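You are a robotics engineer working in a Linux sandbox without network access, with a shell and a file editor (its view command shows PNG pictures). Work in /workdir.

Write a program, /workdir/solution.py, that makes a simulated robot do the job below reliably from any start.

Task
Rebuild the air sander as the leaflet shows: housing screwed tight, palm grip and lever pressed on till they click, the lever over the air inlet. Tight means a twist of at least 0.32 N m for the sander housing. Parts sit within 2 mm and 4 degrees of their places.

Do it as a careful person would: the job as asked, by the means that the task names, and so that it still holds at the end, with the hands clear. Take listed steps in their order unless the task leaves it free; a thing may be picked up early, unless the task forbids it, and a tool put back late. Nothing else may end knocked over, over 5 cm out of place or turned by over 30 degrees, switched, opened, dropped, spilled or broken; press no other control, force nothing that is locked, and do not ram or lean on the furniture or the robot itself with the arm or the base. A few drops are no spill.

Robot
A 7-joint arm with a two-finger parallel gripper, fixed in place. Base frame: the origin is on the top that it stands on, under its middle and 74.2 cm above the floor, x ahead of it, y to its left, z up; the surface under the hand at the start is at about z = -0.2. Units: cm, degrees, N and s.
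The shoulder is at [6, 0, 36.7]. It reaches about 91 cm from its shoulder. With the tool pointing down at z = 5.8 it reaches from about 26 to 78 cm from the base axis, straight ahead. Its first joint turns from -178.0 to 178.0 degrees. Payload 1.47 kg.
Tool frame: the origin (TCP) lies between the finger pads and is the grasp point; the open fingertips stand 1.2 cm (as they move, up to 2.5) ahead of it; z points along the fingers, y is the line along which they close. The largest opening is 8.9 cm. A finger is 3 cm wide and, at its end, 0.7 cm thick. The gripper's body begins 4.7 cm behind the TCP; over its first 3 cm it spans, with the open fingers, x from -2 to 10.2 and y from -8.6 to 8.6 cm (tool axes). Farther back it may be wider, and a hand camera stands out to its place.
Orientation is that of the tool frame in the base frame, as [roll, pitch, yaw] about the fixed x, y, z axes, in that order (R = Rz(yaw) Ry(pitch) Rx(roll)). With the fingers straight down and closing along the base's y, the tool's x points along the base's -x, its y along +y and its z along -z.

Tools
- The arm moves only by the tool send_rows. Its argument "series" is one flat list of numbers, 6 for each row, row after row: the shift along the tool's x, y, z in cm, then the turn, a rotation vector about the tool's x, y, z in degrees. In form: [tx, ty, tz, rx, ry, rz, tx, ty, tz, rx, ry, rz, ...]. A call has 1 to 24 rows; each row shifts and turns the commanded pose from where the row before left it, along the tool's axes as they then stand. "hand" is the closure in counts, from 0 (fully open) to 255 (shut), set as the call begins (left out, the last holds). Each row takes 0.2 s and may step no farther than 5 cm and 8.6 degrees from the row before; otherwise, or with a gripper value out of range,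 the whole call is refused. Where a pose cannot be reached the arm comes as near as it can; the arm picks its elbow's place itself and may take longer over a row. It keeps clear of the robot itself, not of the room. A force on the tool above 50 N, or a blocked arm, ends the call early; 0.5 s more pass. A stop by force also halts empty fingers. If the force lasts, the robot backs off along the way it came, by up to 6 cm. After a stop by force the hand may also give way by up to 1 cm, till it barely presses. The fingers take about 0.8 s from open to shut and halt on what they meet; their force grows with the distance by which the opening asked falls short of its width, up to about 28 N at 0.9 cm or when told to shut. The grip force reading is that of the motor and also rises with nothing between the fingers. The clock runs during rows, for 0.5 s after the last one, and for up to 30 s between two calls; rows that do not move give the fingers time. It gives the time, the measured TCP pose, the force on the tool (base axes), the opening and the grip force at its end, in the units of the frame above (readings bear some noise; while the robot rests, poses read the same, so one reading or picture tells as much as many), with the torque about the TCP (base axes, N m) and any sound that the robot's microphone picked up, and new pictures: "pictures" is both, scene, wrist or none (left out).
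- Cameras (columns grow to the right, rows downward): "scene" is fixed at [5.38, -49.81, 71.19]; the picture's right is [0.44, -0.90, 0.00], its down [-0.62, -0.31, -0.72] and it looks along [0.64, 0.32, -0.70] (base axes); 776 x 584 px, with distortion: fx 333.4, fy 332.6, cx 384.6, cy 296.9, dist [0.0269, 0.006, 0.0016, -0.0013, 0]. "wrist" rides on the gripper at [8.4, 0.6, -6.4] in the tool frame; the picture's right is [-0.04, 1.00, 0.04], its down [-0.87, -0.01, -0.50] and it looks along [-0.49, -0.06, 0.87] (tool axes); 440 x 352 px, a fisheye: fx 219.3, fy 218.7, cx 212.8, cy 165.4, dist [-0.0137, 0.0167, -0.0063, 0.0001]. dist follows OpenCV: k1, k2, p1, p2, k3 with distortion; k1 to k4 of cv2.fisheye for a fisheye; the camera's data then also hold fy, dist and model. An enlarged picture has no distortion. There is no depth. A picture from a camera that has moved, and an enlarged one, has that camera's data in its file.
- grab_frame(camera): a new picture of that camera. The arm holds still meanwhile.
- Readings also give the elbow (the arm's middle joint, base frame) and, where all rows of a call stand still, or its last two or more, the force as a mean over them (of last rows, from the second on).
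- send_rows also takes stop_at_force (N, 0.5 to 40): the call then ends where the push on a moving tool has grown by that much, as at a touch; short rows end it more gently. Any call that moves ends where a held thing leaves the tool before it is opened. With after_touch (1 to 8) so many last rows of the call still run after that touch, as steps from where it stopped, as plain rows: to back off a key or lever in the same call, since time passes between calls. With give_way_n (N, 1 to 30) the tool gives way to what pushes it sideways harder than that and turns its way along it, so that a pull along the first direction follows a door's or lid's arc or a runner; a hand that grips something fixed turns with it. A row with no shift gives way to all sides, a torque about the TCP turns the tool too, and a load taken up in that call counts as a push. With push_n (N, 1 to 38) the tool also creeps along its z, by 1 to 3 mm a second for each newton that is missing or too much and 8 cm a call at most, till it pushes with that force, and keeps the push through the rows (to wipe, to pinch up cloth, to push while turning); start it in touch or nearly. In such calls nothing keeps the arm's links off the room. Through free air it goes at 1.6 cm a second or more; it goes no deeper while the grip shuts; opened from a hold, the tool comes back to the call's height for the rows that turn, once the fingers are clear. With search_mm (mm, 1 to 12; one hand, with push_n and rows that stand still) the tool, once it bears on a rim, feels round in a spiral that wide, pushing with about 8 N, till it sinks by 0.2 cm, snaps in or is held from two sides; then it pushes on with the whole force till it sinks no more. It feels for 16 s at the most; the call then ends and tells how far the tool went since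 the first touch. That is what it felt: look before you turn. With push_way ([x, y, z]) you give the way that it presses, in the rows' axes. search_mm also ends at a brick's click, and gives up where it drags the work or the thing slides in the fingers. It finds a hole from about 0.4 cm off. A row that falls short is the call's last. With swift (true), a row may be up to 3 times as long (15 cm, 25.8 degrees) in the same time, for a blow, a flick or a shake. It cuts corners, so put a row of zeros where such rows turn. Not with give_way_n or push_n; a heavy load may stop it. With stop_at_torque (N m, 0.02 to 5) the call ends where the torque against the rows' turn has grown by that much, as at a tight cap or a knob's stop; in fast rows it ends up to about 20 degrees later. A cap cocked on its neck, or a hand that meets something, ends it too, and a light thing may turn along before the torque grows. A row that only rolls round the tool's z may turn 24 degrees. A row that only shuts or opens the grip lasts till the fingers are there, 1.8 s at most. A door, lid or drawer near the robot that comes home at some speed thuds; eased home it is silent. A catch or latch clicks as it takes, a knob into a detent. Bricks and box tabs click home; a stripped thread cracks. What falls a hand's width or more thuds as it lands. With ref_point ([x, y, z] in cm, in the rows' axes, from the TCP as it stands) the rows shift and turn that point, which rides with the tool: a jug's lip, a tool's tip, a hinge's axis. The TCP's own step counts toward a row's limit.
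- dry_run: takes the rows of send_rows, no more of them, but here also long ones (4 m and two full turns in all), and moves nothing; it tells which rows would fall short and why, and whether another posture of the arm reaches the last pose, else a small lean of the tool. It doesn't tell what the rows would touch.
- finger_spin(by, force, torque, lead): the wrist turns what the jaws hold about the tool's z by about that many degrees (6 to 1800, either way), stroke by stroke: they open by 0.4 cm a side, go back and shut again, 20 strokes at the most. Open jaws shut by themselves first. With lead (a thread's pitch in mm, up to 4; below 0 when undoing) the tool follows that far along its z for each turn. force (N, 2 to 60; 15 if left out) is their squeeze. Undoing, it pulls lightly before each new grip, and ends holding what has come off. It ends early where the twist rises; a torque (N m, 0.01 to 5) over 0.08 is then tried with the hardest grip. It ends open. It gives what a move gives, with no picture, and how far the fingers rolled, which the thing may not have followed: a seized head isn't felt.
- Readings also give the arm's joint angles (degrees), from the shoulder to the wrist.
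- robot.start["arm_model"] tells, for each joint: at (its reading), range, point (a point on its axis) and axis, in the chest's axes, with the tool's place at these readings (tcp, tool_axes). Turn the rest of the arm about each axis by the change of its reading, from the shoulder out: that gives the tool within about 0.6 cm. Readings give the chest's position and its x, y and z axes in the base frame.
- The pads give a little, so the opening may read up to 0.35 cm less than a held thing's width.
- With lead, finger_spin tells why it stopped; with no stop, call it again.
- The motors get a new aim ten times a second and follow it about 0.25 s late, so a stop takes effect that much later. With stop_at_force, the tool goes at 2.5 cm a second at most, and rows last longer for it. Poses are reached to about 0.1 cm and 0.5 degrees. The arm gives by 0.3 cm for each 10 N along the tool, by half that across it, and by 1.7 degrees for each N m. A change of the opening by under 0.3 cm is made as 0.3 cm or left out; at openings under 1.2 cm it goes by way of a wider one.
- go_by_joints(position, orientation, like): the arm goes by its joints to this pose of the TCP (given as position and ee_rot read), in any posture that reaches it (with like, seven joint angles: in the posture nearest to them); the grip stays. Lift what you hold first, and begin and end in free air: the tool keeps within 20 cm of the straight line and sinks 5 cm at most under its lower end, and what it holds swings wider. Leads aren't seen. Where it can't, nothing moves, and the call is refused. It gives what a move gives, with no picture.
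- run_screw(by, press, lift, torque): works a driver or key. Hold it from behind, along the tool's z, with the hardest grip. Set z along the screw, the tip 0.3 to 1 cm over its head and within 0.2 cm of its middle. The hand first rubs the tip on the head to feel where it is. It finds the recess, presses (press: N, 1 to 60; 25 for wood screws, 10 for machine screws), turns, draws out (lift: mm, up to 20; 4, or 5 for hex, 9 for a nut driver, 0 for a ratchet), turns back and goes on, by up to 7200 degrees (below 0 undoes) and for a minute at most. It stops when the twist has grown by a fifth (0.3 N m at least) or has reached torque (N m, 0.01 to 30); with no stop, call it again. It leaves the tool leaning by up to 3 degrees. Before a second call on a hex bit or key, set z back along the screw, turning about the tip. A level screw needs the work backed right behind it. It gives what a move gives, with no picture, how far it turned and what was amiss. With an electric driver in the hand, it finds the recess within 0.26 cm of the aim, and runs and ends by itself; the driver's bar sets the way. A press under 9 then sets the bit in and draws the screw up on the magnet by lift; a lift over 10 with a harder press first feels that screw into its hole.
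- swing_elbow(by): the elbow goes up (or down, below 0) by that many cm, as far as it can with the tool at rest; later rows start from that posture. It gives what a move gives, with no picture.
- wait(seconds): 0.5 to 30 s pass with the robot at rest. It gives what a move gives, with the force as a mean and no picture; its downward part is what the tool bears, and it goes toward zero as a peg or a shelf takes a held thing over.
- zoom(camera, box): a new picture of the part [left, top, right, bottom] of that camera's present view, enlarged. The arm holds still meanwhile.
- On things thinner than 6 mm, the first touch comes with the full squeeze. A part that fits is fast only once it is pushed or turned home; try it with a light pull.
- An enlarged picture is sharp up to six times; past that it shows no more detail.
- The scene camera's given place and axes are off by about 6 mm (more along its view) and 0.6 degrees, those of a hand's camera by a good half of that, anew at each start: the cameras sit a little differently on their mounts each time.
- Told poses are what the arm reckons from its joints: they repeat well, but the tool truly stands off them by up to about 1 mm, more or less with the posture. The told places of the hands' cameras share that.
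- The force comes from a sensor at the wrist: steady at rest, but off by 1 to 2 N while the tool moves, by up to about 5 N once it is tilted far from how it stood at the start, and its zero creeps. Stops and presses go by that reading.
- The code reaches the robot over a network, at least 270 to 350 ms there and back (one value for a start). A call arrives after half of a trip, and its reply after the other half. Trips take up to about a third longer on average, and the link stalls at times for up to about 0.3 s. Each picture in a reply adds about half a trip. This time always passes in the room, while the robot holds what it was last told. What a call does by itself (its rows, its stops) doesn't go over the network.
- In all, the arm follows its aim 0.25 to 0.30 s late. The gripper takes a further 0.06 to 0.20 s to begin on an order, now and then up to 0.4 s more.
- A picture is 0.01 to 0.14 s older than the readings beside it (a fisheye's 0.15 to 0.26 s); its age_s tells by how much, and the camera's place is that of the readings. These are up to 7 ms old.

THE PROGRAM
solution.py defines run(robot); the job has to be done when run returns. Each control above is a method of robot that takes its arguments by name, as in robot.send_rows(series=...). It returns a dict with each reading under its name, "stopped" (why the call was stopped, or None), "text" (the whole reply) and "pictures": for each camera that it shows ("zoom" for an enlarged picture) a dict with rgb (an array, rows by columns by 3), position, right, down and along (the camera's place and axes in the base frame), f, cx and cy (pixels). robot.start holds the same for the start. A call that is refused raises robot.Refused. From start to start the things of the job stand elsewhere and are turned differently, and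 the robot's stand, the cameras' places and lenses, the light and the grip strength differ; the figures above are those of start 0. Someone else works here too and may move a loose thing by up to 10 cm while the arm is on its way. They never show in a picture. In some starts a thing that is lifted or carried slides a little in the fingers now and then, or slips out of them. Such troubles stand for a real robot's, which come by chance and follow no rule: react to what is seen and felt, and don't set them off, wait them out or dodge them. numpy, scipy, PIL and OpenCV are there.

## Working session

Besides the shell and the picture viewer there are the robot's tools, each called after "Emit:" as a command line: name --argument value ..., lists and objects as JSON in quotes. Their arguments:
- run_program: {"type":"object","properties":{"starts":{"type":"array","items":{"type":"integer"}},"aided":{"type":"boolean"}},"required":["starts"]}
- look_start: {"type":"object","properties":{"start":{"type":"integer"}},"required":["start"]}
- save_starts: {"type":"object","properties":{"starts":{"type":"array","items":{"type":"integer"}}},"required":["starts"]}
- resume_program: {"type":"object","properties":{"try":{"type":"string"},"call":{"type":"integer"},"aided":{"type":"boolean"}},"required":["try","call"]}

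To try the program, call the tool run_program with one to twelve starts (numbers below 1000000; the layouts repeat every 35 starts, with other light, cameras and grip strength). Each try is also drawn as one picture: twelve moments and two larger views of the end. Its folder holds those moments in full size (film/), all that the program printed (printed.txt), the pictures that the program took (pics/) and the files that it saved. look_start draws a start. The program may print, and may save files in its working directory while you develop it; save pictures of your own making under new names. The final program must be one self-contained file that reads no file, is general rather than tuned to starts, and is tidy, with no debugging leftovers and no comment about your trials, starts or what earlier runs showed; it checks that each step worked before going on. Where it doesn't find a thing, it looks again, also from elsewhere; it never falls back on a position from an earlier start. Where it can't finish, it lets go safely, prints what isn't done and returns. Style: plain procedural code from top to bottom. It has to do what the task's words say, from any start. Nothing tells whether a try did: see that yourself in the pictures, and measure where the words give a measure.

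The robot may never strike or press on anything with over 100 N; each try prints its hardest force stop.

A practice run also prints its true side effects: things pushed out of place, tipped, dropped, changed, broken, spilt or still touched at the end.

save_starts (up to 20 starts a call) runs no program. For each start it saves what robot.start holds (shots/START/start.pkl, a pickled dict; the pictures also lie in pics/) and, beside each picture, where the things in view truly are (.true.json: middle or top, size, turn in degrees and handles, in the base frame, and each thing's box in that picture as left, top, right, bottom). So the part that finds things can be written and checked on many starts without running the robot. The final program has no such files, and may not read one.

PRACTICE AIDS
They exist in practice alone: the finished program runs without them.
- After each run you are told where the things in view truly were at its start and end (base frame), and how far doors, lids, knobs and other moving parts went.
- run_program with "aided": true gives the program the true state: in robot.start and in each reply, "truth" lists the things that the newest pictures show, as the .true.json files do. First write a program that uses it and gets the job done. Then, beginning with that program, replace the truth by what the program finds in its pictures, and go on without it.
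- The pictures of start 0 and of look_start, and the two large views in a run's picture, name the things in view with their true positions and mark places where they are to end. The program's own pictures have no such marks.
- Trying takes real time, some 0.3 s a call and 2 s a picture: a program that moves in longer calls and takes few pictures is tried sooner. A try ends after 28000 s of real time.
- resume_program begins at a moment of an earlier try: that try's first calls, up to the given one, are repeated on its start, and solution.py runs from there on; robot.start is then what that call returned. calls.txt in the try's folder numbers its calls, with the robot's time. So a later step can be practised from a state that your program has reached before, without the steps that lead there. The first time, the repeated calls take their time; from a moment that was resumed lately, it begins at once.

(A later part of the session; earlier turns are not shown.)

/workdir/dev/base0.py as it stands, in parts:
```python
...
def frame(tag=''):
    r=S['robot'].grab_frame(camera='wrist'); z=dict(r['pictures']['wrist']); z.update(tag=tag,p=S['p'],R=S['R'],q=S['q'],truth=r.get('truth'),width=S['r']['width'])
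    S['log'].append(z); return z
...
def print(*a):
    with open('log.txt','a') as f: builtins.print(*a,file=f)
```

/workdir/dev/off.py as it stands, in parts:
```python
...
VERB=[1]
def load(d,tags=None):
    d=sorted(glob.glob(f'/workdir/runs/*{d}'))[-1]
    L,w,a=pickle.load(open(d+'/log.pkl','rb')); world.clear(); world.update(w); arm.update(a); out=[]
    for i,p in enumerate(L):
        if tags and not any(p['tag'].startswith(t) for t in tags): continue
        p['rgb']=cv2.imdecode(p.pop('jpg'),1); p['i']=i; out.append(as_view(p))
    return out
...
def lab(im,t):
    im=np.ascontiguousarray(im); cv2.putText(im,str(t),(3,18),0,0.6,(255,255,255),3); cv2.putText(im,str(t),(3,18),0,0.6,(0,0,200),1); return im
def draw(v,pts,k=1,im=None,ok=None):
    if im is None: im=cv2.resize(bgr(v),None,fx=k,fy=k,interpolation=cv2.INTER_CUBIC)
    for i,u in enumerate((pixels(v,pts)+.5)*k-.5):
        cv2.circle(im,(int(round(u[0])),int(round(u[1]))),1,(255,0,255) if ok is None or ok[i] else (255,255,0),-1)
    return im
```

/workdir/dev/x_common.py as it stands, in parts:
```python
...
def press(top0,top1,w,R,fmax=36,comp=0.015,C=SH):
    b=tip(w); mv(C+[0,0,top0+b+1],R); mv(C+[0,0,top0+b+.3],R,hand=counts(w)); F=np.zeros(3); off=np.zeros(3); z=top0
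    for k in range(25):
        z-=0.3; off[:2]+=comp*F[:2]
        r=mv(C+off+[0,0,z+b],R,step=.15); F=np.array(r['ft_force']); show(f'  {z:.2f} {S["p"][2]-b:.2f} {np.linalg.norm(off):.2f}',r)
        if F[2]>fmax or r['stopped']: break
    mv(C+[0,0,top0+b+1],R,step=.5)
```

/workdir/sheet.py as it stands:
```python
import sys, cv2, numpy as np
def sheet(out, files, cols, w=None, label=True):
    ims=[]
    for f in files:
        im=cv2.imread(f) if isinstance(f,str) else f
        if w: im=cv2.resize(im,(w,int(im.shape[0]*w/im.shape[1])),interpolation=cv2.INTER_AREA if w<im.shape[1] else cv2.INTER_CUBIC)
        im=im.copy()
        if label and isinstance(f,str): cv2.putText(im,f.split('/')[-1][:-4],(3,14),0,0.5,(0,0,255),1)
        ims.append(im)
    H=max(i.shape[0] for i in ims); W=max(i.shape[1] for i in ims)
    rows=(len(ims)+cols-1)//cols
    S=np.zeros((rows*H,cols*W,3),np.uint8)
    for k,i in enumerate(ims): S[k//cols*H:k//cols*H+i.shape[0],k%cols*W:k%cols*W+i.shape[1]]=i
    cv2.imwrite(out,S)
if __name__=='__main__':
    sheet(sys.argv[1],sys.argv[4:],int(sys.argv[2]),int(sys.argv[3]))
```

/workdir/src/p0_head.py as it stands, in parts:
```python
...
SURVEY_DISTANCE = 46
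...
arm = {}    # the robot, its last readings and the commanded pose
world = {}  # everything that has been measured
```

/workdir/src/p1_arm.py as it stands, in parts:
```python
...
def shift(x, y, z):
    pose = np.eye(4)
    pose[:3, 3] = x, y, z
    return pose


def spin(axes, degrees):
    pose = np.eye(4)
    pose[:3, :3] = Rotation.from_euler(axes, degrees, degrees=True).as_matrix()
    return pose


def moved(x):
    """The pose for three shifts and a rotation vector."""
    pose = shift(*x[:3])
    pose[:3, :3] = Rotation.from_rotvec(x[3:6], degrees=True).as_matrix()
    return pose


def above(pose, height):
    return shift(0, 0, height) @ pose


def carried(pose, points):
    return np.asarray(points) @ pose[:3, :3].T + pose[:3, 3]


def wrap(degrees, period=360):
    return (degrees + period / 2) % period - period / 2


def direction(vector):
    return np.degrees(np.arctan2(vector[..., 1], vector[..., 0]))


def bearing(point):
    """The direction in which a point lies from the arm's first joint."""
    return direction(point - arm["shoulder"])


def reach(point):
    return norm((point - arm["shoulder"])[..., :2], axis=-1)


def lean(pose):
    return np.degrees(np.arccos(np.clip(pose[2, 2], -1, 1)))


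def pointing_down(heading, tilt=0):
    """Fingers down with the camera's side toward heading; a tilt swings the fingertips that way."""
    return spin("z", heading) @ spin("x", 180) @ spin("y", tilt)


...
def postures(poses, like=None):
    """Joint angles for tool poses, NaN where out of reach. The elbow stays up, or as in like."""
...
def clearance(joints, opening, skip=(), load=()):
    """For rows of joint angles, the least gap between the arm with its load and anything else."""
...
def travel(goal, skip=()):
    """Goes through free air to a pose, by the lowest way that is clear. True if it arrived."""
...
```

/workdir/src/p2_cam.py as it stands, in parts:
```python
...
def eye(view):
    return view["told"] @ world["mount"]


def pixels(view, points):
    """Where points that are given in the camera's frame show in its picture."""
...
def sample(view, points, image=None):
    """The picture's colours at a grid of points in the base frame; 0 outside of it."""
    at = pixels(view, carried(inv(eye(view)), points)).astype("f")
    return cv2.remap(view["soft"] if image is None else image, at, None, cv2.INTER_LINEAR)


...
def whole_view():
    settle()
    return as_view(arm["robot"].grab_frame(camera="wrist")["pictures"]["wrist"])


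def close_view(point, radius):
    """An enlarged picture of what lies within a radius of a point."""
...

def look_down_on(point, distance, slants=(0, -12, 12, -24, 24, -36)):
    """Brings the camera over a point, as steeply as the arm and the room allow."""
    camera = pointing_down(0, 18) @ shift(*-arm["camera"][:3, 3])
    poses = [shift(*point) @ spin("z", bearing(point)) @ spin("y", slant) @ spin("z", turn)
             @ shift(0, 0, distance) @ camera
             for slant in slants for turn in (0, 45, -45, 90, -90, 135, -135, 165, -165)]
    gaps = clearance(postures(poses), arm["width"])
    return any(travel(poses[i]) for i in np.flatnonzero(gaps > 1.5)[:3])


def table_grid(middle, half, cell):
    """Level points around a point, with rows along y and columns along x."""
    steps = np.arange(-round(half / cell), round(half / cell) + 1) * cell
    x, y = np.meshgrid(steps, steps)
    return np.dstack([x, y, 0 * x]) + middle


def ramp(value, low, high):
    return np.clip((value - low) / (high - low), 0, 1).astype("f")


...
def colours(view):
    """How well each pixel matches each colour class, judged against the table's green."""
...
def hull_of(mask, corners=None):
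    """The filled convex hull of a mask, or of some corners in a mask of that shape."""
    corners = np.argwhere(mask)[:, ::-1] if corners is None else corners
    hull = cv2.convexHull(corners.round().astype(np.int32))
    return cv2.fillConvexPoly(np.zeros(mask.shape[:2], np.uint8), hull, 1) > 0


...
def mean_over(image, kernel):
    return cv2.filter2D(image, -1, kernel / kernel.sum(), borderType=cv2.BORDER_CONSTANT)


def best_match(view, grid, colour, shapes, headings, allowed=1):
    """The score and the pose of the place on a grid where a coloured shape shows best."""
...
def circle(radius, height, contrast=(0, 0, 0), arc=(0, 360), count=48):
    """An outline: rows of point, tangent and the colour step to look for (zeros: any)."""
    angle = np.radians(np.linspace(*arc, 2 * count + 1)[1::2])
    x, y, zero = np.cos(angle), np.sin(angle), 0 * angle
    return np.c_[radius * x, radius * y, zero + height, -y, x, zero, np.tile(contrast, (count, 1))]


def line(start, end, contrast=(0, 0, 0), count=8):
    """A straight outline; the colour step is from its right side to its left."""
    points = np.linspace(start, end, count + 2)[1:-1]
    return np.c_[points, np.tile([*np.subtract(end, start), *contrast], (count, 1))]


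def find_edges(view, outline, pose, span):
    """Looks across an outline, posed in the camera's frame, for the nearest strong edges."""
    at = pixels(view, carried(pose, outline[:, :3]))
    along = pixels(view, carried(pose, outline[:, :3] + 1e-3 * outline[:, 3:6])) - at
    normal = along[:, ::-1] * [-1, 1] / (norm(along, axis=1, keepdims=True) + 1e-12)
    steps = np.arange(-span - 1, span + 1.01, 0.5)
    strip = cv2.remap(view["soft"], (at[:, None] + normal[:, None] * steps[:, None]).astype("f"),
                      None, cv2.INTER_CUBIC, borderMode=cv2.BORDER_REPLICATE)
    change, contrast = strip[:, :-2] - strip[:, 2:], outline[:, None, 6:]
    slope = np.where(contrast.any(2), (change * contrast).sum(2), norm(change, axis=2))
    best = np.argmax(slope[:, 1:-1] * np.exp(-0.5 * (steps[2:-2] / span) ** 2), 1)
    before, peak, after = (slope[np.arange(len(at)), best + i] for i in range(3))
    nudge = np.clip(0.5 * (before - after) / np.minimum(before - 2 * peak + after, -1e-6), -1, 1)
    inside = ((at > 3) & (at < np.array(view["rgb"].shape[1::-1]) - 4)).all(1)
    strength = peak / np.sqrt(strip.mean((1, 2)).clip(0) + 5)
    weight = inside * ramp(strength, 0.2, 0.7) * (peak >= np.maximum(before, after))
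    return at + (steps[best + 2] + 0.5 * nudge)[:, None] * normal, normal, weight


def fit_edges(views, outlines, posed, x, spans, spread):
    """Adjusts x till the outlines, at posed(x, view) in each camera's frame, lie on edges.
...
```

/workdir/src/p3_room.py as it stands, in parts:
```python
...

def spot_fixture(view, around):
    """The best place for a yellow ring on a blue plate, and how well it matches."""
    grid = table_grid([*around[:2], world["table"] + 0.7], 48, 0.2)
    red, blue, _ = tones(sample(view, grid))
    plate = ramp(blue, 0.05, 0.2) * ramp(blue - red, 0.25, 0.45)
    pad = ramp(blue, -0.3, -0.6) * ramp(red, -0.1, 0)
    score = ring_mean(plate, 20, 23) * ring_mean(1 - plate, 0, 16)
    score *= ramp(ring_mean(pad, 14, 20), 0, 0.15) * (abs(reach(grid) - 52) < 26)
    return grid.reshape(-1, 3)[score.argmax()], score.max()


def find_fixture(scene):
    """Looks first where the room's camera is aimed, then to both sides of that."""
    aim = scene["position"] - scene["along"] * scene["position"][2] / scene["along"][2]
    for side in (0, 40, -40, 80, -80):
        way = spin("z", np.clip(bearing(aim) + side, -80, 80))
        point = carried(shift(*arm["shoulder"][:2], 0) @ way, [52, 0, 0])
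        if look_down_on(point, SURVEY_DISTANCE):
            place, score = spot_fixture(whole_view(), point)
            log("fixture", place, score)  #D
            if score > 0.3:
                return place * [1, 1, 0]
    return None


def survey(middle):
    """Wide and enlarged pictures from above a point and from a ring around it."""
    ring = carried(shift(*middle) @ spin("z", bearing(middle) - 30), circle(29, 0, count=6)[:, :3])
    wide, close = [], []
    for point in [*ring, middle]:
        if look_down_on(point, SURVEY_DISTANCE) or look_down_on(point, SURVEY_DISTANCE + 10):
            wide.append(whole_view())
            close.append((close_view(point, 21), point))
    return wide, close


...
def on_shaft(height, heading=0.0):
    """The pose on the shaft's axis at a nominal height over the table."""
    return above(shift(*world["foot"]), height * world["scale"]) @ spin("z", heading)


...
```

View /workdir/v/a.png

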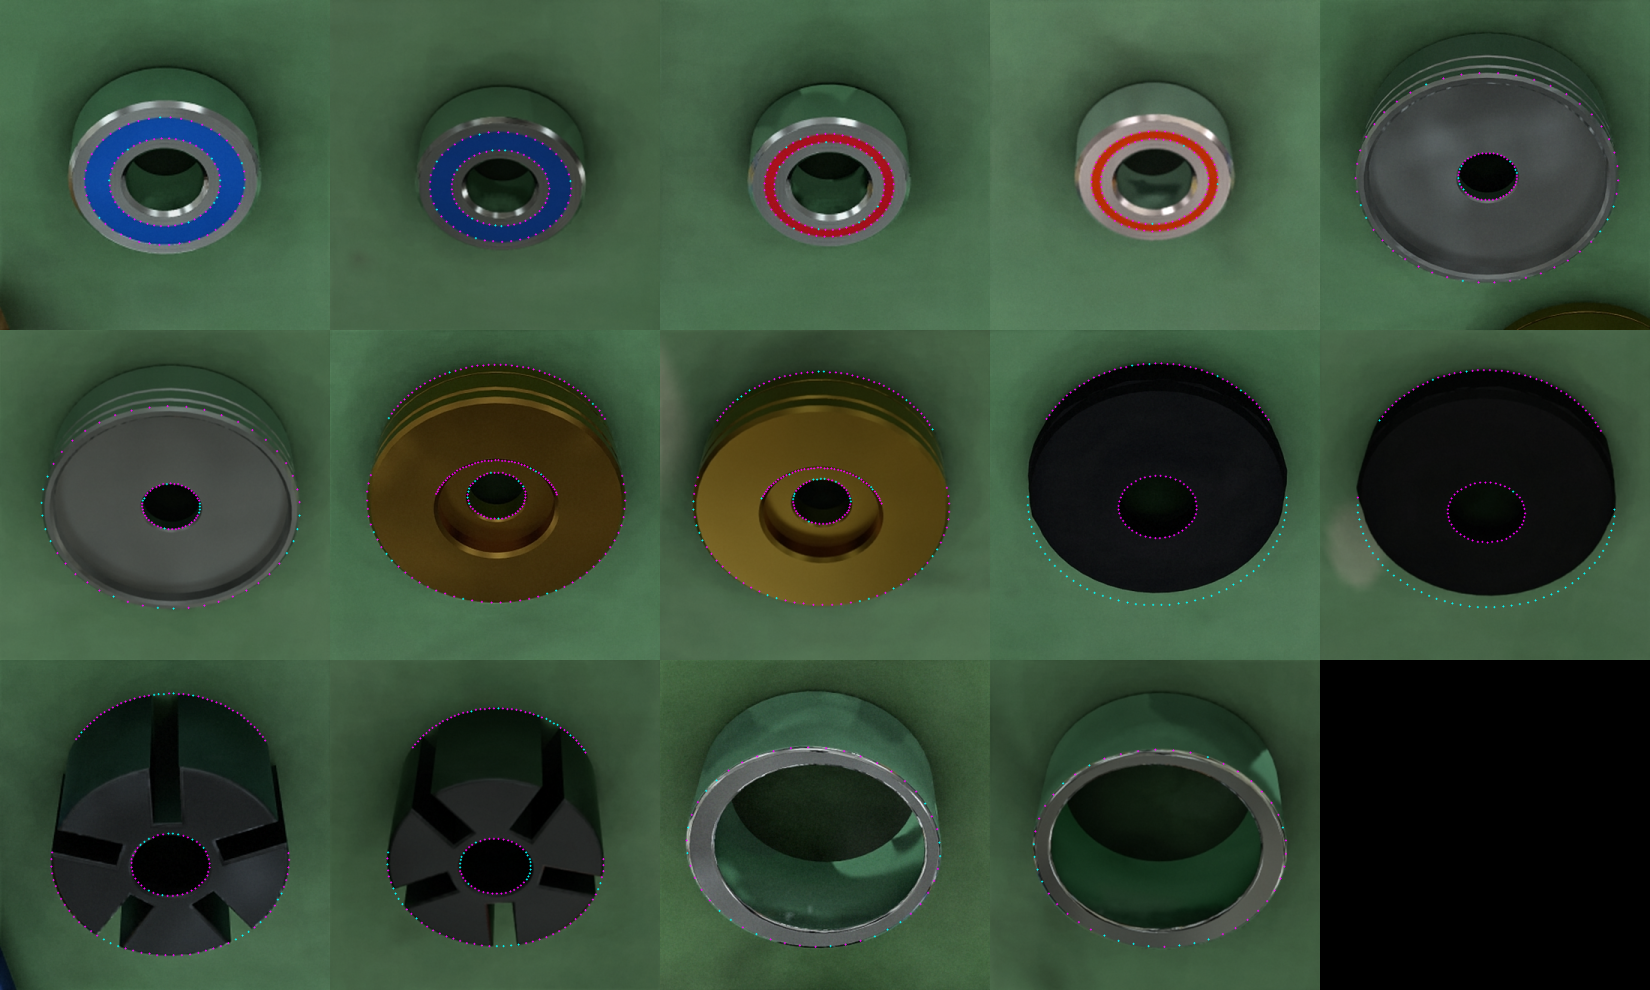

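```bash
cd /workdir && python3 - <<'E'
s=open('src/p2_cam.py').read()
a=s.index("    best = np.argmax(slope[:, 1:-1]"); b=s.index("    before, peak, after")
s=s[:a]+'''    peaks = slope * (slope == ndimage.maximum_filter1d(slope, 3))
    best = np.argmax(peaks[:, 1:-1] * np.exp(-0.5 * (steps[2:-2] / span) ** 2), 1)
'''+s[b:]
a=s.index("def look_down_on"); b=s.index("def table_grid")
s=s[:a]+'''def look_down_on(point, distance, apart=0):
    """Brings the camera as steeply over a point as it can, at least so far from where it is."""
    camera = pointing_down(0, 18) @ shift(*-arm["camera"][:3, 3])
    poses = np.array([shift(*point) @ spin("z", bearing(point)) @ spin("y", slant) @ spin("z", turn)
                      @ shift(0, 0, distance) @ camera
                      for slant in (0, -12, 12, -24, 24, -36, 36, -48)
                      for turn in (0, 45, -45, 90, -90, 135, -135, 165, -165)])
    poses = poses[norm(((poses - arm["pose"]) @ arm["camera"])[:, :3, 3], axis=1) >= apart]
    gaps = clearance(postures(poses), arm["width"])
    return any(travel(pose) for pose in poses[gaps > 1.5][:3])


'''+s[b:]
open('src/p2_cam.py','w').write(s)

s=open('src/p3_room.py').read()
a=s.index("def spot_fixture"); b=s.index("def survey")
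s=s[:a]+'''def spot_fixture(view, around):
    """The place of a yellow ring on a blue plate with bare table around it, or None."""
    grid = table_grid([*around[:2], world["table"] + 0.7], 48, 0.2)
    away = norm(table_grid(0, 10, 0.2), axis=-1)
    blue, warm, table = (sample(view, grid, colours(view)[name]) for name in ("blue", "warm", "table"))
    score = mean_over(1 - table, away < 6) * ramp(mean_over(blue, abs(away - 5) < 1), 0, 0.4)
    score *= mean_over(1 - blue, away < 3.6) * ramp(mean_over(warm, abs(away - 3.4) < 0.6), 0, 0.2)
    score *= ramp(mean_over(table, away > 9), 0.2, 0.6) * (abs(reach(grid) - 52) < 26)
    log("fixture", grid.reshape(-1, 3)[score.argmax()], score.max())  #D
    return grid.reshape(-1, 3)[score.argmax()] - [0, 0, 0.7] if score.max() > 0.4 else None


def find_fixture(scene):
    """Looks first where the room's camera is aimed, then to both sides of that."""
    aim = scene["position"] - scene["along"] * scene["position"][2] / scene["along"][2]
    for side in (0, 40, -40, 80, -80, 20, -20):
        way = spin("z", np.clip(bearing(aim) + side, -80, 80))
        place = carried(shift(*arm["shoulder"][:2], 0) @ way, [52, 0, 0])
        for _ in range(2):
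            seen = place is not None and look_down_on(place, SURVEY_DISTANCE)
            place = spot_fixture(whole_view(), place) if seen else None
        if place is not None:
            return place
    return None


'''+s[b:]
open('src/p3_room.py','w').write(s)
E
cat > dev/t12.py <<'E'
exec(open('dev/off.py').read())
VERB[0]=1
for d in [140,144,150,152,154,157,159,161,166,167,170,171]:
    L=load(f'start{d}',['find','survey']); f=world.get('foot'); world['mount']=np.eye(4); world['table']=0
    V=[v for v in L if v.get('model')=='fisheye']; o=[]
    def log(a,p,s): o.append(f"{s:.2f}@{norm((p-f)[:2]) if f is not None else p[0]:.1f}")
    for v in V: spot_fixture(v,eye(v)[:3,3])
    print(d,*o)
E
python3 dev/t12.py; cat dev/layouts.py | head -30; ls shots | wc -l; ls shots/0/pics; cat shots/0/pics/*scene*.true.json | head -c 1200
```

```text
140 0.90@0.9 0.86@0.6 0.87@0.5 0.89@0.1 0.86@0.8 0.87@0.8 0.88@0.6 0.87@0.2
144 0.91@0.3 0.88@0.3 0.89@0.6 0.90@0.3 0.88@0.7 0.89@0.2 0.91@0.6 0.88@0.3
150 0.92@0.7 0.90@0.5 0.94@1.0 0.91@0.5 0.90@0.7 0.91@0.6 0.91@1.2 0.90@0.4
152 0.88@1.0 0.86@1.1 0.90@0.5 0.88@1.0 0.86@1.2 0.87@1.1 0.95@0.3 0.86@0.1
154 0.85@0.7 0.85@0.5 0.89@0.9 0.86@0.4 0.85@0.3 0.87@0.7 0.86@1.0 0.85@0.4
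157 0.88@0.5 0.88@0.8 0.88@0.8 0.91@0.5 0.88@0.4 0.89@0.4 0.95@0.4 0.89@0.2
159 0.90@1.1 0.90@1.4 0.98@0.1 0.91@1.1 0.90@1.2 0.91@1.3 0.96@0.7 0.90@0.7
161 0.82@46.2 0.77@46.1 0.89@46.4 0.76@46.1 0.82@46.9
166 0.86@0.8 0.86@1.0 0.85@1.0 0.88@0.9 0.86@0.8 0.86@0.8 0.89@0.6 0.86@0.1
167 0.86@1.0 0.86@1.3 0.96@0.8 0.88@0.9 0.90@0.4 0.86@0.9 0.92@1.0 0.86@0.5
170 0.89@0.5 0.89@0.5 0.89@0.4 0.92@0.4 0.89@0.7 0.92@0.7 0.88@0.8
171 0.93@0.3 0.87@0.5 0.86@0.3 0.90@0.1 0.87@0.2 0.86@0.9 0.92@0.4 0.87@0.4
import pickle, numpy as np, cv2, json, sys
sys.path.insert(0,'.'); from sheet import sheet
def proj(p,P):
    c=(P-p['position'])@np.array([p['right'],p['down'],p['along']]).T
    k=p['dist']
    if p['model']=='fisheye':
        rr=np.hypot(c[...,0],c[...,1])+1e-9; th=np.arctan2(rr,c[...,2]); td=th*(1+k[0]*th**2+k[1]*th**4+k[2]*th**6+k[3]*th**8)
        u=p['cx']+p['f']*td*c[...,0]/rr; v=p['cy']+p['fy']*td*c[...,1]/rr; ok=th<1.0
    else:
        x=c[...,0]/c[...,2]; y=c[...,1]/c[...,2]; r2=x*x+y*y; d=1+k[0]*r2+k[1]*r2*r2
        u=p['cx']+p['f']*(x*d+2*k[2]*x*y+k[3]*(r2+2*x*x)); v=p['cy']+p['fy']*(y*d+k[2]*(r2+2*y*y)+2*k[3]*x*y); ok=(c[...,2]>0)&(r2<4)
    return np.where(ok,u,-9).astype('f'),np.where(ok,v,-9).astype('f')
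ims=[]
res=0.5
xs=np.arange(115,-35,-res); ys=np.arange(95,-90,-res)
X,Y=np.meshgrid(xs,ys,indexing='ij')
for s in range(35):
    d=pickle.load(open(f'shots/{s}/start.pkl','rb'))
    P=np.dstack([X,Y,0*X])
    out=None
    for c in ('scene','wrist'):
        p=d['pictures'][c]; u,v=proj(p,P); im=cv2.remap(p['rgb'][:,:,::-1].copy(),u,v,cv2.INTER_LINEAR)
        if out is None: out=im
        else:
            m=(u>0)&(u<439)&(v>0)&(v<205); out[m]=im[m]
    for c in ('scene','wrist'):
        for t in json.load(open(f'shots/{s}/pics/000_{c}.true.json'))['things']:
            x,y,_=t['centre']; 
            b=cv2.boxPoints((((95-y)/res,(115-x)/res),(t['size'][1]/res,t['size'][0]/res),-t['yaw']))
            cv2.polylines(out,[b.astype(np.int32)],True,(255,0,255),1)
39
000_scene.json
000_scene.png
000_scene.true.json
000_wrist.json
000_wrist.png
000_wrist.true.json
{"time_s": 0.0, "things": [{"name": "large bearing", "centre": [41.4, -14.1, 0.2], "size": [2.5, 2.5, 0.9], "yaw": 55.0, "tilt": 0, "foot_top_z": [-0.2, 0.6], "box": [318, 359, 328, 369]}, {"name": "lower end plate", "centre": [57.4, -1.3, 0.5], "size": [4.7, 4.7, 1.5], "yaw": 33.0, "tilt": 0, "foot_top_z": [-0.2, 1.3], "box": [308, 299, 325, 314]}, {"name": "slotted rotor", "centre": [58.3, -21.7, 0.7], "size": [3.1, 3.1, 1.9], "yaw": -159.0, "tilt": 0, "foot_top_z": [-0.2, 1.6], "box": [375, 320, 386, 333]}, {"name": "motor cylinder", "centre": [23.9, 4.6, 0.7], "size": [4.3, 4.3, 1.9], "yaw": 123.0, "tilt": 0, "foot_top_z": [-0.2, 1.7], "box": [201, 380, 224, 401]}, {"name": "rotor vane", "centre": [26.9, -7.9, 1.1], "size": [0.8, 0.3, 1.8], "yaw": 93.0, "tilt": 0, "foot_top_z": [0.1, 2.0]}, {"name": "rotor vane", "centre": [29.7, -8.1, 1.1], "size": [0.8, 0.3, 1.8], "yaw": -94.0, "tilt": 0, "foot_top_z": [0.1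, 2.0]}, {"name": "upper end plate", "centre": [50.8, -3.8, 0.4], "size": [4.7, 4.7, 1.2], "yaw": 165.0, "tilt": 0, "foot_top_z": [-0.2, 1.0], "box": [302, 317, 319, 332]}, {"name": "small bearing", "centre": [55.0, -26.3, 0.2], "size": [2.1, 2.1, 0.9], "yaw": 3.0, "tilt": 
```

```bash
cd /workdir && cat > src/p0_head.py <<'E'
"""Rebuilds the air sander on its fixture.

Lengths are in cm and angles in degrees. A pose is a 4 x 4 matrix in the base
frame. A part's own frame has its origin in the middle of its underside, with z
up. Part sizes are nominal; their common scale is measured on the fixture.
"""
from collections import namedtuple

import cv2
import numpy as np
from numpy.linalg import inv, norm
from scipy import ndimage
from scipy.optimize import least_squares
from scipy.spatial.transform import Rotation

# A bar has half its length along x, and half its width as its radius; a round part has no length.
# The face is what shows in the part's colour from above, as rings and boxes.
Part = namedtuple("Part", "length radius height colour face")
PARTS = {
    "large bearing": Part(0, 1.206, 0.844, "blue", [(0.69, 1.0)]),
    "lower plate": Part(0, 2.32, 1.48, "grey", [(0.51, 2.32)]),
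    "rotor": Part(0, 1.527, 1.82, "black", [(0, 1.53)]),
    "cylinder": Part(0, 2.09, 1.86, "grey", [(1.78, 2.05)]),
    "vane": Part(0.398, 0.144, 1.786, "brown", [(-0.4, 0.4, -0.15, 0.15)]),
    "holder": Part(7.42, 2.04, 1.015, "warm", [(-7.42, 7.42, -2.04, 2.04)]),
    "upper plate": Part(0, 2.32, 1.2, "warm", [(0.51, 2.32)]),
    "small bearing": Part(0, 1.02, 0.844, "red", [(0.68, 0.82)]),
    "housing": Part(0, 2.698, 5.8, "orange", [(0.6, 2.7), (2.6, 4.3, -0.7, 0.7)]),
    "palm grip": Part(0, 2.69, 1.2, "black", [(0.79, 2.69)]),
    "lever": Part(3.5, 0.74, 0.97, "grey", [(-3.4, 3.4, -0.7, 0.7)]),
}

# Heights of a part's underside over the table: where it meets the work, below which it has
# entered, and at home. Then how far up the part the fingertips hold it, and their opening to press.
Seat = namedtuple("Seat", "meets entered home hold astride")
SEATS = {
    "large bearing": Seat(8.69, 8.5, 4.06, 0.15, 1.3),
    "lower plate": Seat(8.69, 7.2, 4.06, 0.3, 3.7),
    "rotor": Seat(8.69, 8.2, 5.28, 0.7, 1.3),
    "cylinder": Seat(7.12, 5.42, 5.28, 0.7, 3.2),
    "vane": Seat(7.12, 6.7, 5.28, 1.06, 1.3),
    "upper plate": Seat(8.69, 7.7, 6.95, 0.3, 2.4),
    "small bearing": Seat(8.69, 8.5, 7.82, 0.15, 1.3),
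    "housing": Seat(8.69, 4.3, 3.35, 3.6, 0),
    "palm grip": Seat(10.9, 9.9, 9.12, 0.3, 2.4),
    "lever": Seat(10.9, 10.7, 10.38, 0.2, 0),
}

SHAFT_TOP = 8.69
SOCKET = -1.5  # along the lever, whose thin end is at +x
VANE_PITCH = 2.79
TIGHT = 0.42  # N m, with a margin over what is asked

# Colour steps across an edge, from outside to inside.
ANY, DARK, LIGHT = (0, 0, 0), (-0.5, -0.5, -0.5), (0.33, 0.33, 0.33)
BLUE, RED, WARM, GREY = (-0.7, 0, 0.7), (0.8, -0.5, -0.3), (1, -0.7, -0.3), (1, -1.6, 1)

WIDEST = 8.88
SURVEY_DISTANCE = 46
LOOK_DISTANCE = 30
ROOM_HEIGHT = 30  # nothing on the table is taken to be taller
ROOM_CELL = 1.0

arm = {}    # the robot, its last readings and the commanded pose
world = {}  # everything that has been measured


E
cat > src/p4_parts.py <<'E'
# ---------------------------------------------------------------- finding and measuring parts

def sized(pose):
    """A pose that also brings nominal sizes to their true scale."""
    return pose @ np.diag([world["scale"]] * 3 + [1])


def middle_of(name, pose):
    return carried(sized(pose), [0, 0, PARTS[name].height / 2])


def corners(name):
    """Points of a part that span its bulk."""
    length, radius, height = PARTS[name][:3]
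    rim = circle(radius, 0, count=12)[:, :3]
    if length:
        rim = np.array([(x, y, 0) for x in np.linspace(-length, length, 7) for y in (-radius, radius)])
    extra = [(5.9, 0, 4.5), (4, 0, 3.9), (0, 0, 7.56)] if name == "housing" else []
    return np.array([*rim, *(rim + [0, 0, height]), *extra])


def remember(name, pose):
    """Keeps a part's pose, and upright posts that cover it."""
    length, radius, height = PARTS[name][:3]
    if length:
        spine = [(x, 0, height / 2, radius) for x in np.linspace(-1, 1, 9) * (length - radius / 2)]
    else:
        spine = [(0, 0, z, radius) for z in np.linspace(0.2, 0.8, 3) * height]
    if name == "housing":
        spine += [(3.5, 0, 4.5, 0.9), (5.2, 0, 4.5, 0.9)]
    spine = np.array(spine)
    top = carried(sized(pose), corners(name))[:, 2].max() + 1.2 * (name == "holder")
    world["parts"][name] = pose
    world["posts"][name] = [(x, y, size * world["scale"], top)
                            for (x, y, _), size in zip(carried(sized(pose), spine[:, :3]), spine[:, 3])]


def stances(name):
    """The ways a part may rest: its pose on the table, and the level and shape of what shows."""
    _, radius, height, _, face = PARTS[name]
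    ways = [(np.eye(4), height, face)]
    if name == "housing":
        body = [(-3.3, 2.5, -2.7, 2.7), (2.4, 3.2, -2.2, 2.2)]
        ways += [(shift(-3.3, 0, radius) @ spin("y", 90) @ spin("z", 67 * side), radius,
                  body + [(0.5, 1.9, *sorted([2.6 * side, 4 * side]))]) for side in (-1, 1)]
    return ways


def spot(name, view, middle, half):
    """The score and the rough pose of what looks most like a part, around a point in a view."""
    best = 0.0, None
    for rest, level, shapes in stances(name):
        round_face = all(len(shape) == 2 for shape in shapes)
        headings = [0] if round_face else range(0, 180 if len(shapes) == 1 else 360, 10)
        cell = 0.125 if round_face or abs(np.hstack(shapes)).max() < 2 else 0.25
        grid = table_grid([*middle[:2], world["table"] + level * world["scale"]], half, cell)
        off_shaft = norm((grid - world["foot"])[..., :2], axis=-1) > 3.5
        score, pose = best_match(view, grid, PARTS[name].colour, shapes, headings, off_shaft)
        if score > best[0]:
            best = score, sized(pose) @ above(rest, -level) @ inv(sized(np.eye(4)))
    return best


def take_stock(views):
    """Notes where the loose parts show clearly, in some views with their middles and half widths."""
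    for name in world["loose"]:
        score, pose = max((spot(name, *view) for view in views), key=lambda found: found[0])
        if score > 0.55:
            remember(name, pose)


def outline(name, camera):
    """The edges of a part that show from a place in its own frame."""
    length, radius, height, colour, face = PARTS[name]
    front, back = direction(camera) + np.array([[-60, 60], [95, 265]])
    steep = norm(camera[:2]) < 0.25 * camera[2]
    if "bearing" in name:
        seal = np.array(BLUE if colour == "blue" else RED)
        edges = [circle(face[0][1] - 0.005, height, seal), circle(0.69, height, -seal)]
    elif name == "lower plate":
        edges = [circle(0.527, 1.2), circle(2.313, 1.46, GREY)]
    elif name == "upper plate":
        edges = [circle(2.305, 1.1, WARM, (0, 360) if steep else back), circle(0.527, 0.766, count=32),
                 circle(1.12, 1.2, ANY, front, 16), circle(2.315, 0, ANY, front, 0 if steep else 24)]
    elif name == "cylinder":
        edges = [circle(2.055, height, GREY), circle(1.74, height, np.negative(GREY))]
        edges[1][:, 0] += 0.12
    elif name == "palm grip":
        edges = [circle(0.8, height, count=32)]
        edges += [circle(2.68, 0.45, DARK)] if steep else [circle(2.69, 0, DARK, front, 24),
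                                                          circle(2.45, height, DARK, back, 24)]
    elif name == "rotor":
        edges = [circle(0.502, 1.81, count=30), circle(radius, 0, DARK, front, 0 if steep else 20)]
        for slot in range(0, 360, 72):
            ends = carried(spin("z", slot), [(x, y, 1.78) for y in (-0.17, 0.17) for x in (0.7, 1.5)])
            edges += [line(*ends[:2], count=5), line(*ends[2:], count=5),
                      circle(1.522, height, ANY, (slot + 14, slot + 58), 6)]
    elif name == "housing":
        edges = [circle(0.734, 6.93), circle(2.215, 6.51), circle(radius, height, ANY if steep else WARM,
                                                                 (0, 360) if steep else back)]
        edges += [line((2.9, -0.72, 4.5), (4.1, -0.72, 4.5), WARM, 16),
                  line((4.1, 0.72, 4.5), (2.9, 0.72, 4.5), WARM, 16)]
    else:
        profile = [(-length, height), (0, height), (length, height)]
        contrast = {"warm": WARM, "brown": DARK, "grey": GREY}[colour]
        if name == "lever":
            profile, radius = [(-3.19, height), (-0.2, height), (3.52, 0.2)], 0.71
        rim = [(x, -radius, z) for x, z in profile] + [(x, radius, z) for x, z in profile[::-1]]
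        edges = [line(a, b, contrast, 12) for a, b in zip(rim, rim[1:] + rim[:1])]
        edges += [line(rim[1], rim[4], count=12)] * (name == "lever")
    return np.vstack(edges)


def measure(name, views, guess, spread, turns=(0,), spans=(14, 9, 5, 3, 2)):
    """Fits a part's edges to some views. Gives the share of them that was found, and its pose."""
    best = 0.0, guess
    for turn in turns:
        first = guess @ spin("z", turn)
        outlines = [outline(name, carried(inv(first), eye(view)[:3, 3])) for view in views]
        x, found = fit_edges(views, outlines, lambda x, view: sized(inv(eye(view)) @ first @ moved(x)),
                             np.zeros(6), spans, np.array(spread))
        if found.mean() > best[0] and norm(x[:3]) < 3:
            best = found.mean(), first @ moved(x)
    for view in views:  #D
        view["fit"] = name, *best  #D
    return best


def part_view(name, pose):
    length, radius, height = PARTS[name][:3]
    return close_view(middle_of(name, pose), 1.1 * max(length, radius, height) + 1)


def inspect(name, place):
    """Looks for a part around a place, and measures it from two sides. Its pose, or None."""
    if not look_down_on(place, LOOK_DISTANCE):
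        return None
    wide = close_view(place, 14)
    take_stock([(wide, place, 14)])
    score, pose = spot(name, wide, place, 14)
    log("spot", name, score)  #D
    if score < 0.25:
        return None
    if norm((middle_of(name, pose) - place)[:2]) > 4:
        look_down_on(middle_of(name, pose), LOOK_DISTANCE)
    views = [part_view(name, pose)]
    if lean(pose) > 45:
        score, pose = spot(name, views[0], middle_of(name, pose), 9)
        return pose if score > 0.45 else None
    if look_down_on(middle_of(name, pose), LOOK_DISTANCE, apart=10):
        views.append(part_view(name, pose))
    turns = {"rotor": range(0, 72, 12), "cylinder": range(0, 360, 90), "lever": (0, 180)}
    found, pose = measure(name, views, pose, (0.3, 0.3, 0.05, 1, 1, 20), turns.get(name, (0,)))
    log("inspect", name, found, pose[:3, 3] - [0, 0, world["table"]], lean(pose), _err(name, pose))  #D
    return pose if found > 0.45 and score + found > 1.1 else None


def locate(name):
    """Finds a part: first where it was last seen, then all over the table. Its pose, or None."""
    last = middle_of(name, world["parts"].get(name, on_shaft(0)))
    leads = [(1.0, last)] if name in world["parts"] else []
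    points = world["floor"][2::22, 2::22][hull_of(world["bare"])[2::22, 2::22]]
    points = sorted(points[abs(reach(points) - 52) < 36], key=lambda point: -norm(point - last))
    while leads or points:
        leads.sort(key=lambda lead: lead[0])
        if leads and (leads[-1][0] > 0.55 or not points):
            pose = inspect(name, np.r_[leads.pop()[1][:2], world["table"] + 1])
            if pose is not None:
                remember(name, pose)
                return pose
            continue
        point = points.pop()
        if look_down_on(point, SURVEY_DISTANCE):
            score, pose = spot(name, close_view(point, 21), point, 22)
            if score > 0.3:
                leads.append((score, middle_of(name, pose)))
    return None


E
cat >> dev/off.py <<'E'
TN={'lower plate':'lower end plate','upper plate':'upper end plate','rotor':'slotted rotor','cylinder':'motor cylinder','vane':'rotor vane','holder':'vane holder','housing':'sander housing','lever':'throttle lever'}
def drawfit(v,n,P,k=1):
    o=outline(n,carried(inv(P),eye(v)[:3,3])); C=sized(inv(eye(v))@P); at,nr,w=find_edges(v,o,C,2)
    g=((pixels(v,carried(C,o[:,:3]))-at)*nr).sum(1)
    return draw(v,carried(C,o[:,:3]),k,ok=(w>.2)&(abs(g)<1.5))
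E
cat > dev/t17.py <<'E'
exec(open('dev/off.py').read())
import time
ims=[]
turns = {"rotor": range(0, 72, 12), "cylinder": range(0, 360, 90), "lever": (0, 180)}
R={}
for d in [140,144,152,154,157,159,166,167,170,171]:
    L={v['tag']:v for v in load(f'start{d}',['wide','tight','near'])}
    for n in PARTS:
        tn=TN.get(n,n)
        if 'wide '+tn not in L: continue
        w=L['wide '+tn]; t=[t for t in w['truth'] if t['name']==tn][0]; c=np.array(t['centre'])
        sc,P=spot(n,w,c,14)
        if n=='housing':
            sc2,P=spot(n,L['tight '+tn],middle_of(n,P),9)
            R.setdefault(n,[]).append(f"{sc:.2f}/{sc2:.2f} y{wrap(direction(P[:3,2])-t['yaw']-90):.0f},{wrap(direction(P[:3,0])-t['yaw']):.0f}"); continue
        V=[L['tight '+tn]]
        if 'near '+tn in L and any(u['name']==tn and norm(u['centre']-c)<.2 for u in L['near '+tn]['truth']): V.append(L['near '+tn])
        f,P=measure(n,V,P,(.3,.3,.05,1,1,20),turns.get(n,(0,)))
        R.setdefault(n,[]).append(f"{sc:.2f}/{f:.2f} {norm(P[:2,3]-c[:2])*10:.1f},{(P[2,3]-world['table'])*10:.1f} l{lean(P):.1f}"+(f" y{wrap(direction(P[:3,0])-t['yaw'],{'rotor':72,'holder':180}.get(n,360)):.0f}" if n in turns or n=='holder' else ''))
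        if d in(140,171) and n in('rotor','cylinder','palm grip','lever','upper plate'): ims+=[drawfit(V[-1],n,P)]
for n in R: print(n,' | '.join(R[n]))
sheet('v/a.png',ims,5,330)
E
python3 dev/t17.py
```

```text
large bearing 0.93/0.91 0.8,-0.3 l0.1 | 0.96/1.00 2.1,0.2 l0.0 | 0.97/1.00 0.6,-0.9 l0.8 | 0.86/1.00 0.8,-0.5 l0.3 | 0.95/1.00 0.4,-0.1 l0.1 | 0.95/1.00 0.3,-0.4 l0.4 | 0.93/1.00 0.7,0.5 l0.1 | 0.94/0.85 0.9,-0.0 l0.2 | 0.95/0.99 0.8,0.8 l0.1 | 0.90/0.99 1.9,-0.4 l0.8
lower plate 0.94/0.93 1.0,-0.5 l0.3 | 0.97/0.86 1.5,-1.1 l0.7 | 0.94/0.91 0.3,0.1 l0.1 | 0.98/0.95 0.3,-0.2 l0.2 | 0.96/0.83 0.1,-0.0 l0.2 | 0.97/0.85 0.4,-0.5 l0.6 | 0.97/0.94 0.3,-0.1 l0.4 | 0.98/0.84 1.5,-0.2 l0.3 | 0.97/0.96 1.2,-0.5 l0.7 | 0.86/0.84 1.6,-0.9 l0.8
rotor 0.79/0.81 0.8,-0.3 l0.5 y-1 | 0.79/0.85 1.2,-0.4 l0.3 y-17 | 0.79/0.84 0.6,2.8 l0.0 y1 | 0.76/0.89 0.4,-0.2 l0.3 y-0 | 0.78/0.88 0.9,-0.0 l0.5 y-0 | 0.81/0.74 0.2,-0.4 l1.2 y-0 | 0.80/0.90 0.8,0.5 l0.1 y-0 | 0.85/0.82 0.8,-0.5 l0.1 y-0 | 0.84/0.87 0.2,-0.4 l0.4 y-1 | 0.75/0.78 1.7,-0.9 l0.5 y-0
cylinder 0.71/0.89 1.5,0.0 l0.0 y6 | 0.89/0.79 1.9,-1.0 l0.4 y5 | 0.89/0.79 0.9,-0.8 l1.3 y34 | 0.85/0.72 0.5,-0.3 l1.1 y-23 | 0.81/0.78 1.1,-1.1 l1.1 y12 | 0.90/0.80 0.9,-0.2 l0.7 y-6 | 0.88/0.76 0.5,-0.7 l1.0 y-11 | 0.90/0.74 1.5,-0.5 l0.2 y-17 | 0.80/0.77 0.5,0.0 l0.4 y23 | 0.88/0.78 1.6,-0.6 l1.2 y-10
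holder 0.63/1.00 0.3,-0.1 l0.0 y-0 | 0.95/1.00 0.5,0.1 l0.1 y0 | 0.80/1.00 0.9,0.0 l0.1 y-0 | 0.73/1.00 0.5,0.8 l0.0 y-0 | 0.86/1.00 1.2,0.1 l0.1 y0 | 0.87/1.00 0.9,-0.1 l0.1 y-1 | 0.88/1.00 0.5,0.6 l0.2 y0 | 0.78/1.00 1.2,0.4 l0.2 y-1 | 0.69/1.00 0.2,0.9 l0.1 y0 | 0.69/1.00 1.4,-0.0 l0.0 y0
upper plate 0.96/0.86 0.7,0.3 l0.7 | 0.98/0.86 1.6,0.3 l0.6 | 0.98/0.79 0.1,0.5 l1.0 | 0.97/0.80 0.5,1.3 l0.3 | 0.96/0.82 0.6,-0.0 l0.7 | 0.98/0.75 0.6,0.3 l1.2 | 0.98/0.81 0.5,0.4 l1.1 | 0.97/0.88 1.5,0.3 l0.4 | 0.96/0.89 0.1,0.4 l0.8 | 0.96/0.77 2.0,0.0 l1.3
small bearing 0.93/0.99 0.4,-0.3 l0.1 | 0.90/1.00 1.4,0.2 l0.2 | 0.95/1.00 0.4,-0.9 l0.6 | 0.86/1.00 0.1,0.4 l0.2 | 0.90/1.00 0.2,-0.4 l0.1 | 0.93/1.00 0.3,-0.4 l0.2 | 0.89/1.00 1.0,0.1 l0.2 | 0.90/1.00 1.1,0.4 l0.2 | 0.71/1.00 0.3,-0.2 l0.2 | 0.62/1.00 1.8,-0.0 l0.0
housing 0.58/0.59 y175,-5 | 0.74/0.77 y-180,0 | 0.75/0.78 y-178,2 | 0.71/0.73 y177,-3 | 0.69/0.73 y176,-4 | 0.73/0.64 y177,-3 | 0.69/0.74 y178,-2 | 0.72/0.73 y-179,1
palm grip 0.90/0.71 1.0,0.1 l1.7 | 0.91/0.75 1.8,0.8 l2.2 | 0.91/0.82 0.8,4.7 l0.0 | 0.89/0.85 0.8,5.0 l0.6 | 0.90/0.71 0.4,-0.4 l1.6 | 0.91/0.85 0.2,6.6 l0.1 | 0.90/0.85 0.7,4.4 l0.2 | 0.92/0.71 1.7,0.4 l1.6 | 0.90/0.67 0.7,-0.2 l1.6 | 0.87/0.69 1.1,-0.1 l1.3
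lever 0.71/0.85 0.9,-0.2 l0.5 y-0 | 0.75/0.89 1.9,10.7 l9.3 y-180 | 0.90/1.00 0.8,0.4 l2.4 y1 | 0.84/0.80 0.8,-0.0 l0.6 y-0 | 0.83/0.76 0.8,-0.3 l0.1 y0 | 0.86/0.99 0.3,-1.2 l0.5 y0 | 0.94/0.75 0.5,-0.2 l0.1 y-0 | 0.96/1.00 0.3,0.1 l2.7 y0 | 0.81/0.83 0.4,-0.0 l0.2 y0 | 0.88/0.81 1.0,0.7 l0.9 y0
```

View /workdir/v/a.png

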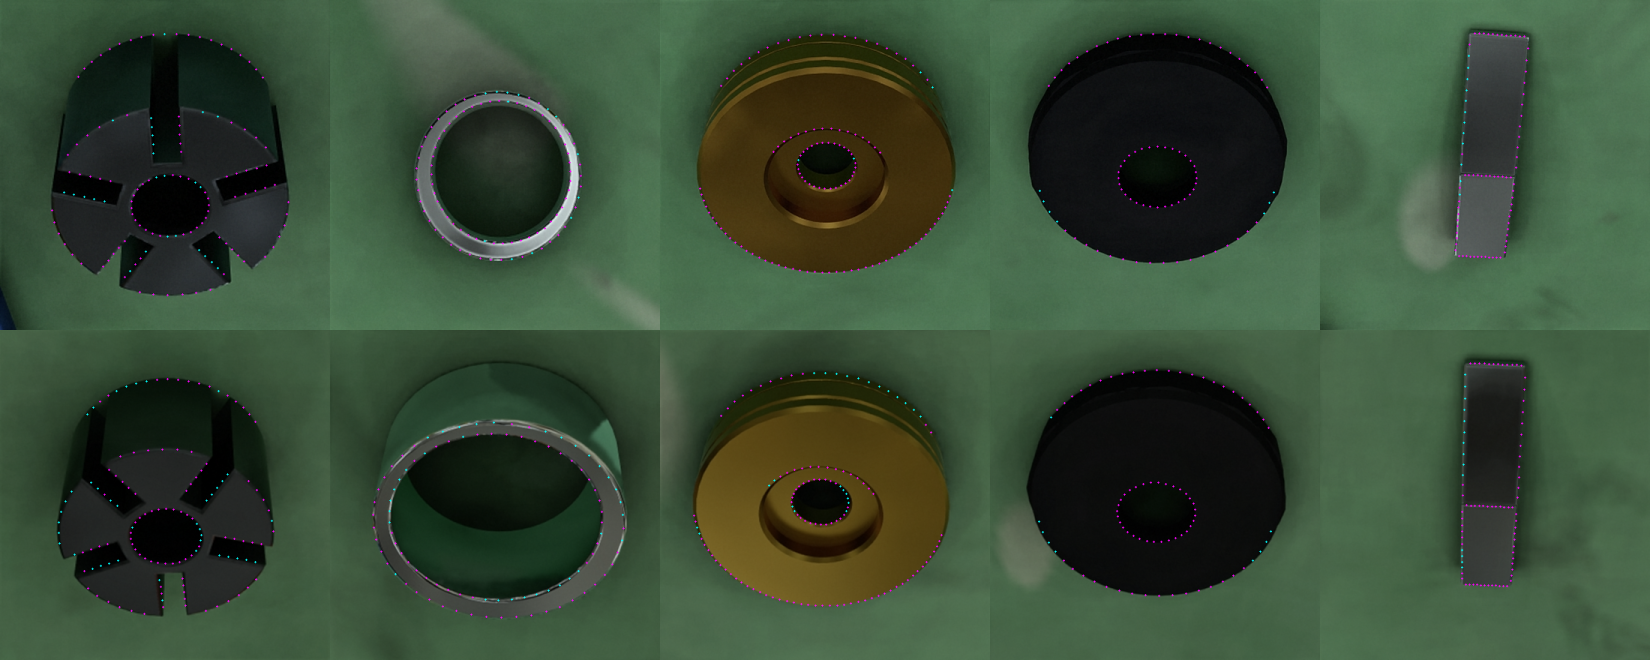

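```bash
cd /workdir && cat > /tmp/a.py <<'E'
exec(open('dev/off.py').read())
ims=[]
for d in (140,159):
    L=load(f'start{d}',['survey']); V=[v for v in L if v.get('model')!='fisheye']; s=world['scale']; print(s)
    for v in (V[-1],V[0],V[1]):
        g=table_grid(world['foot']+[0,0,.0],10*s,.05*s); im=sample(v,g).astype('u1')[:,:,::-1].copy()
        if v is V[-1]:
            colours(v)['thing']=1-colours(v)['table']; sc,P=best_match(v,table_grid(world['foot'],12,.2),'thing',[(-7,7,-4.6,4.6)],range(0,180,2)); print(sc)
        g=carried(shift(*world['foot'])@spin('z',direction(P[:3,0])),table_grid(0,10*s,.05*s)); im=sample(v,g).astype('u1')[:,:,::-1].copy()
        for k in range(0,401,20): im[k,:8]=255; im[:8,k]=255
        e=carried(inv(P),eye(v)[:3,3]); ims.append(lab(im,np.round(e[:2]/e[2],2)))
sheet('v/a.png',ims,3)
E
python3 /tmp/a.py
```

```text
1.0159136140545713
0.9320019
1.0791288904987748
0.93719935
```

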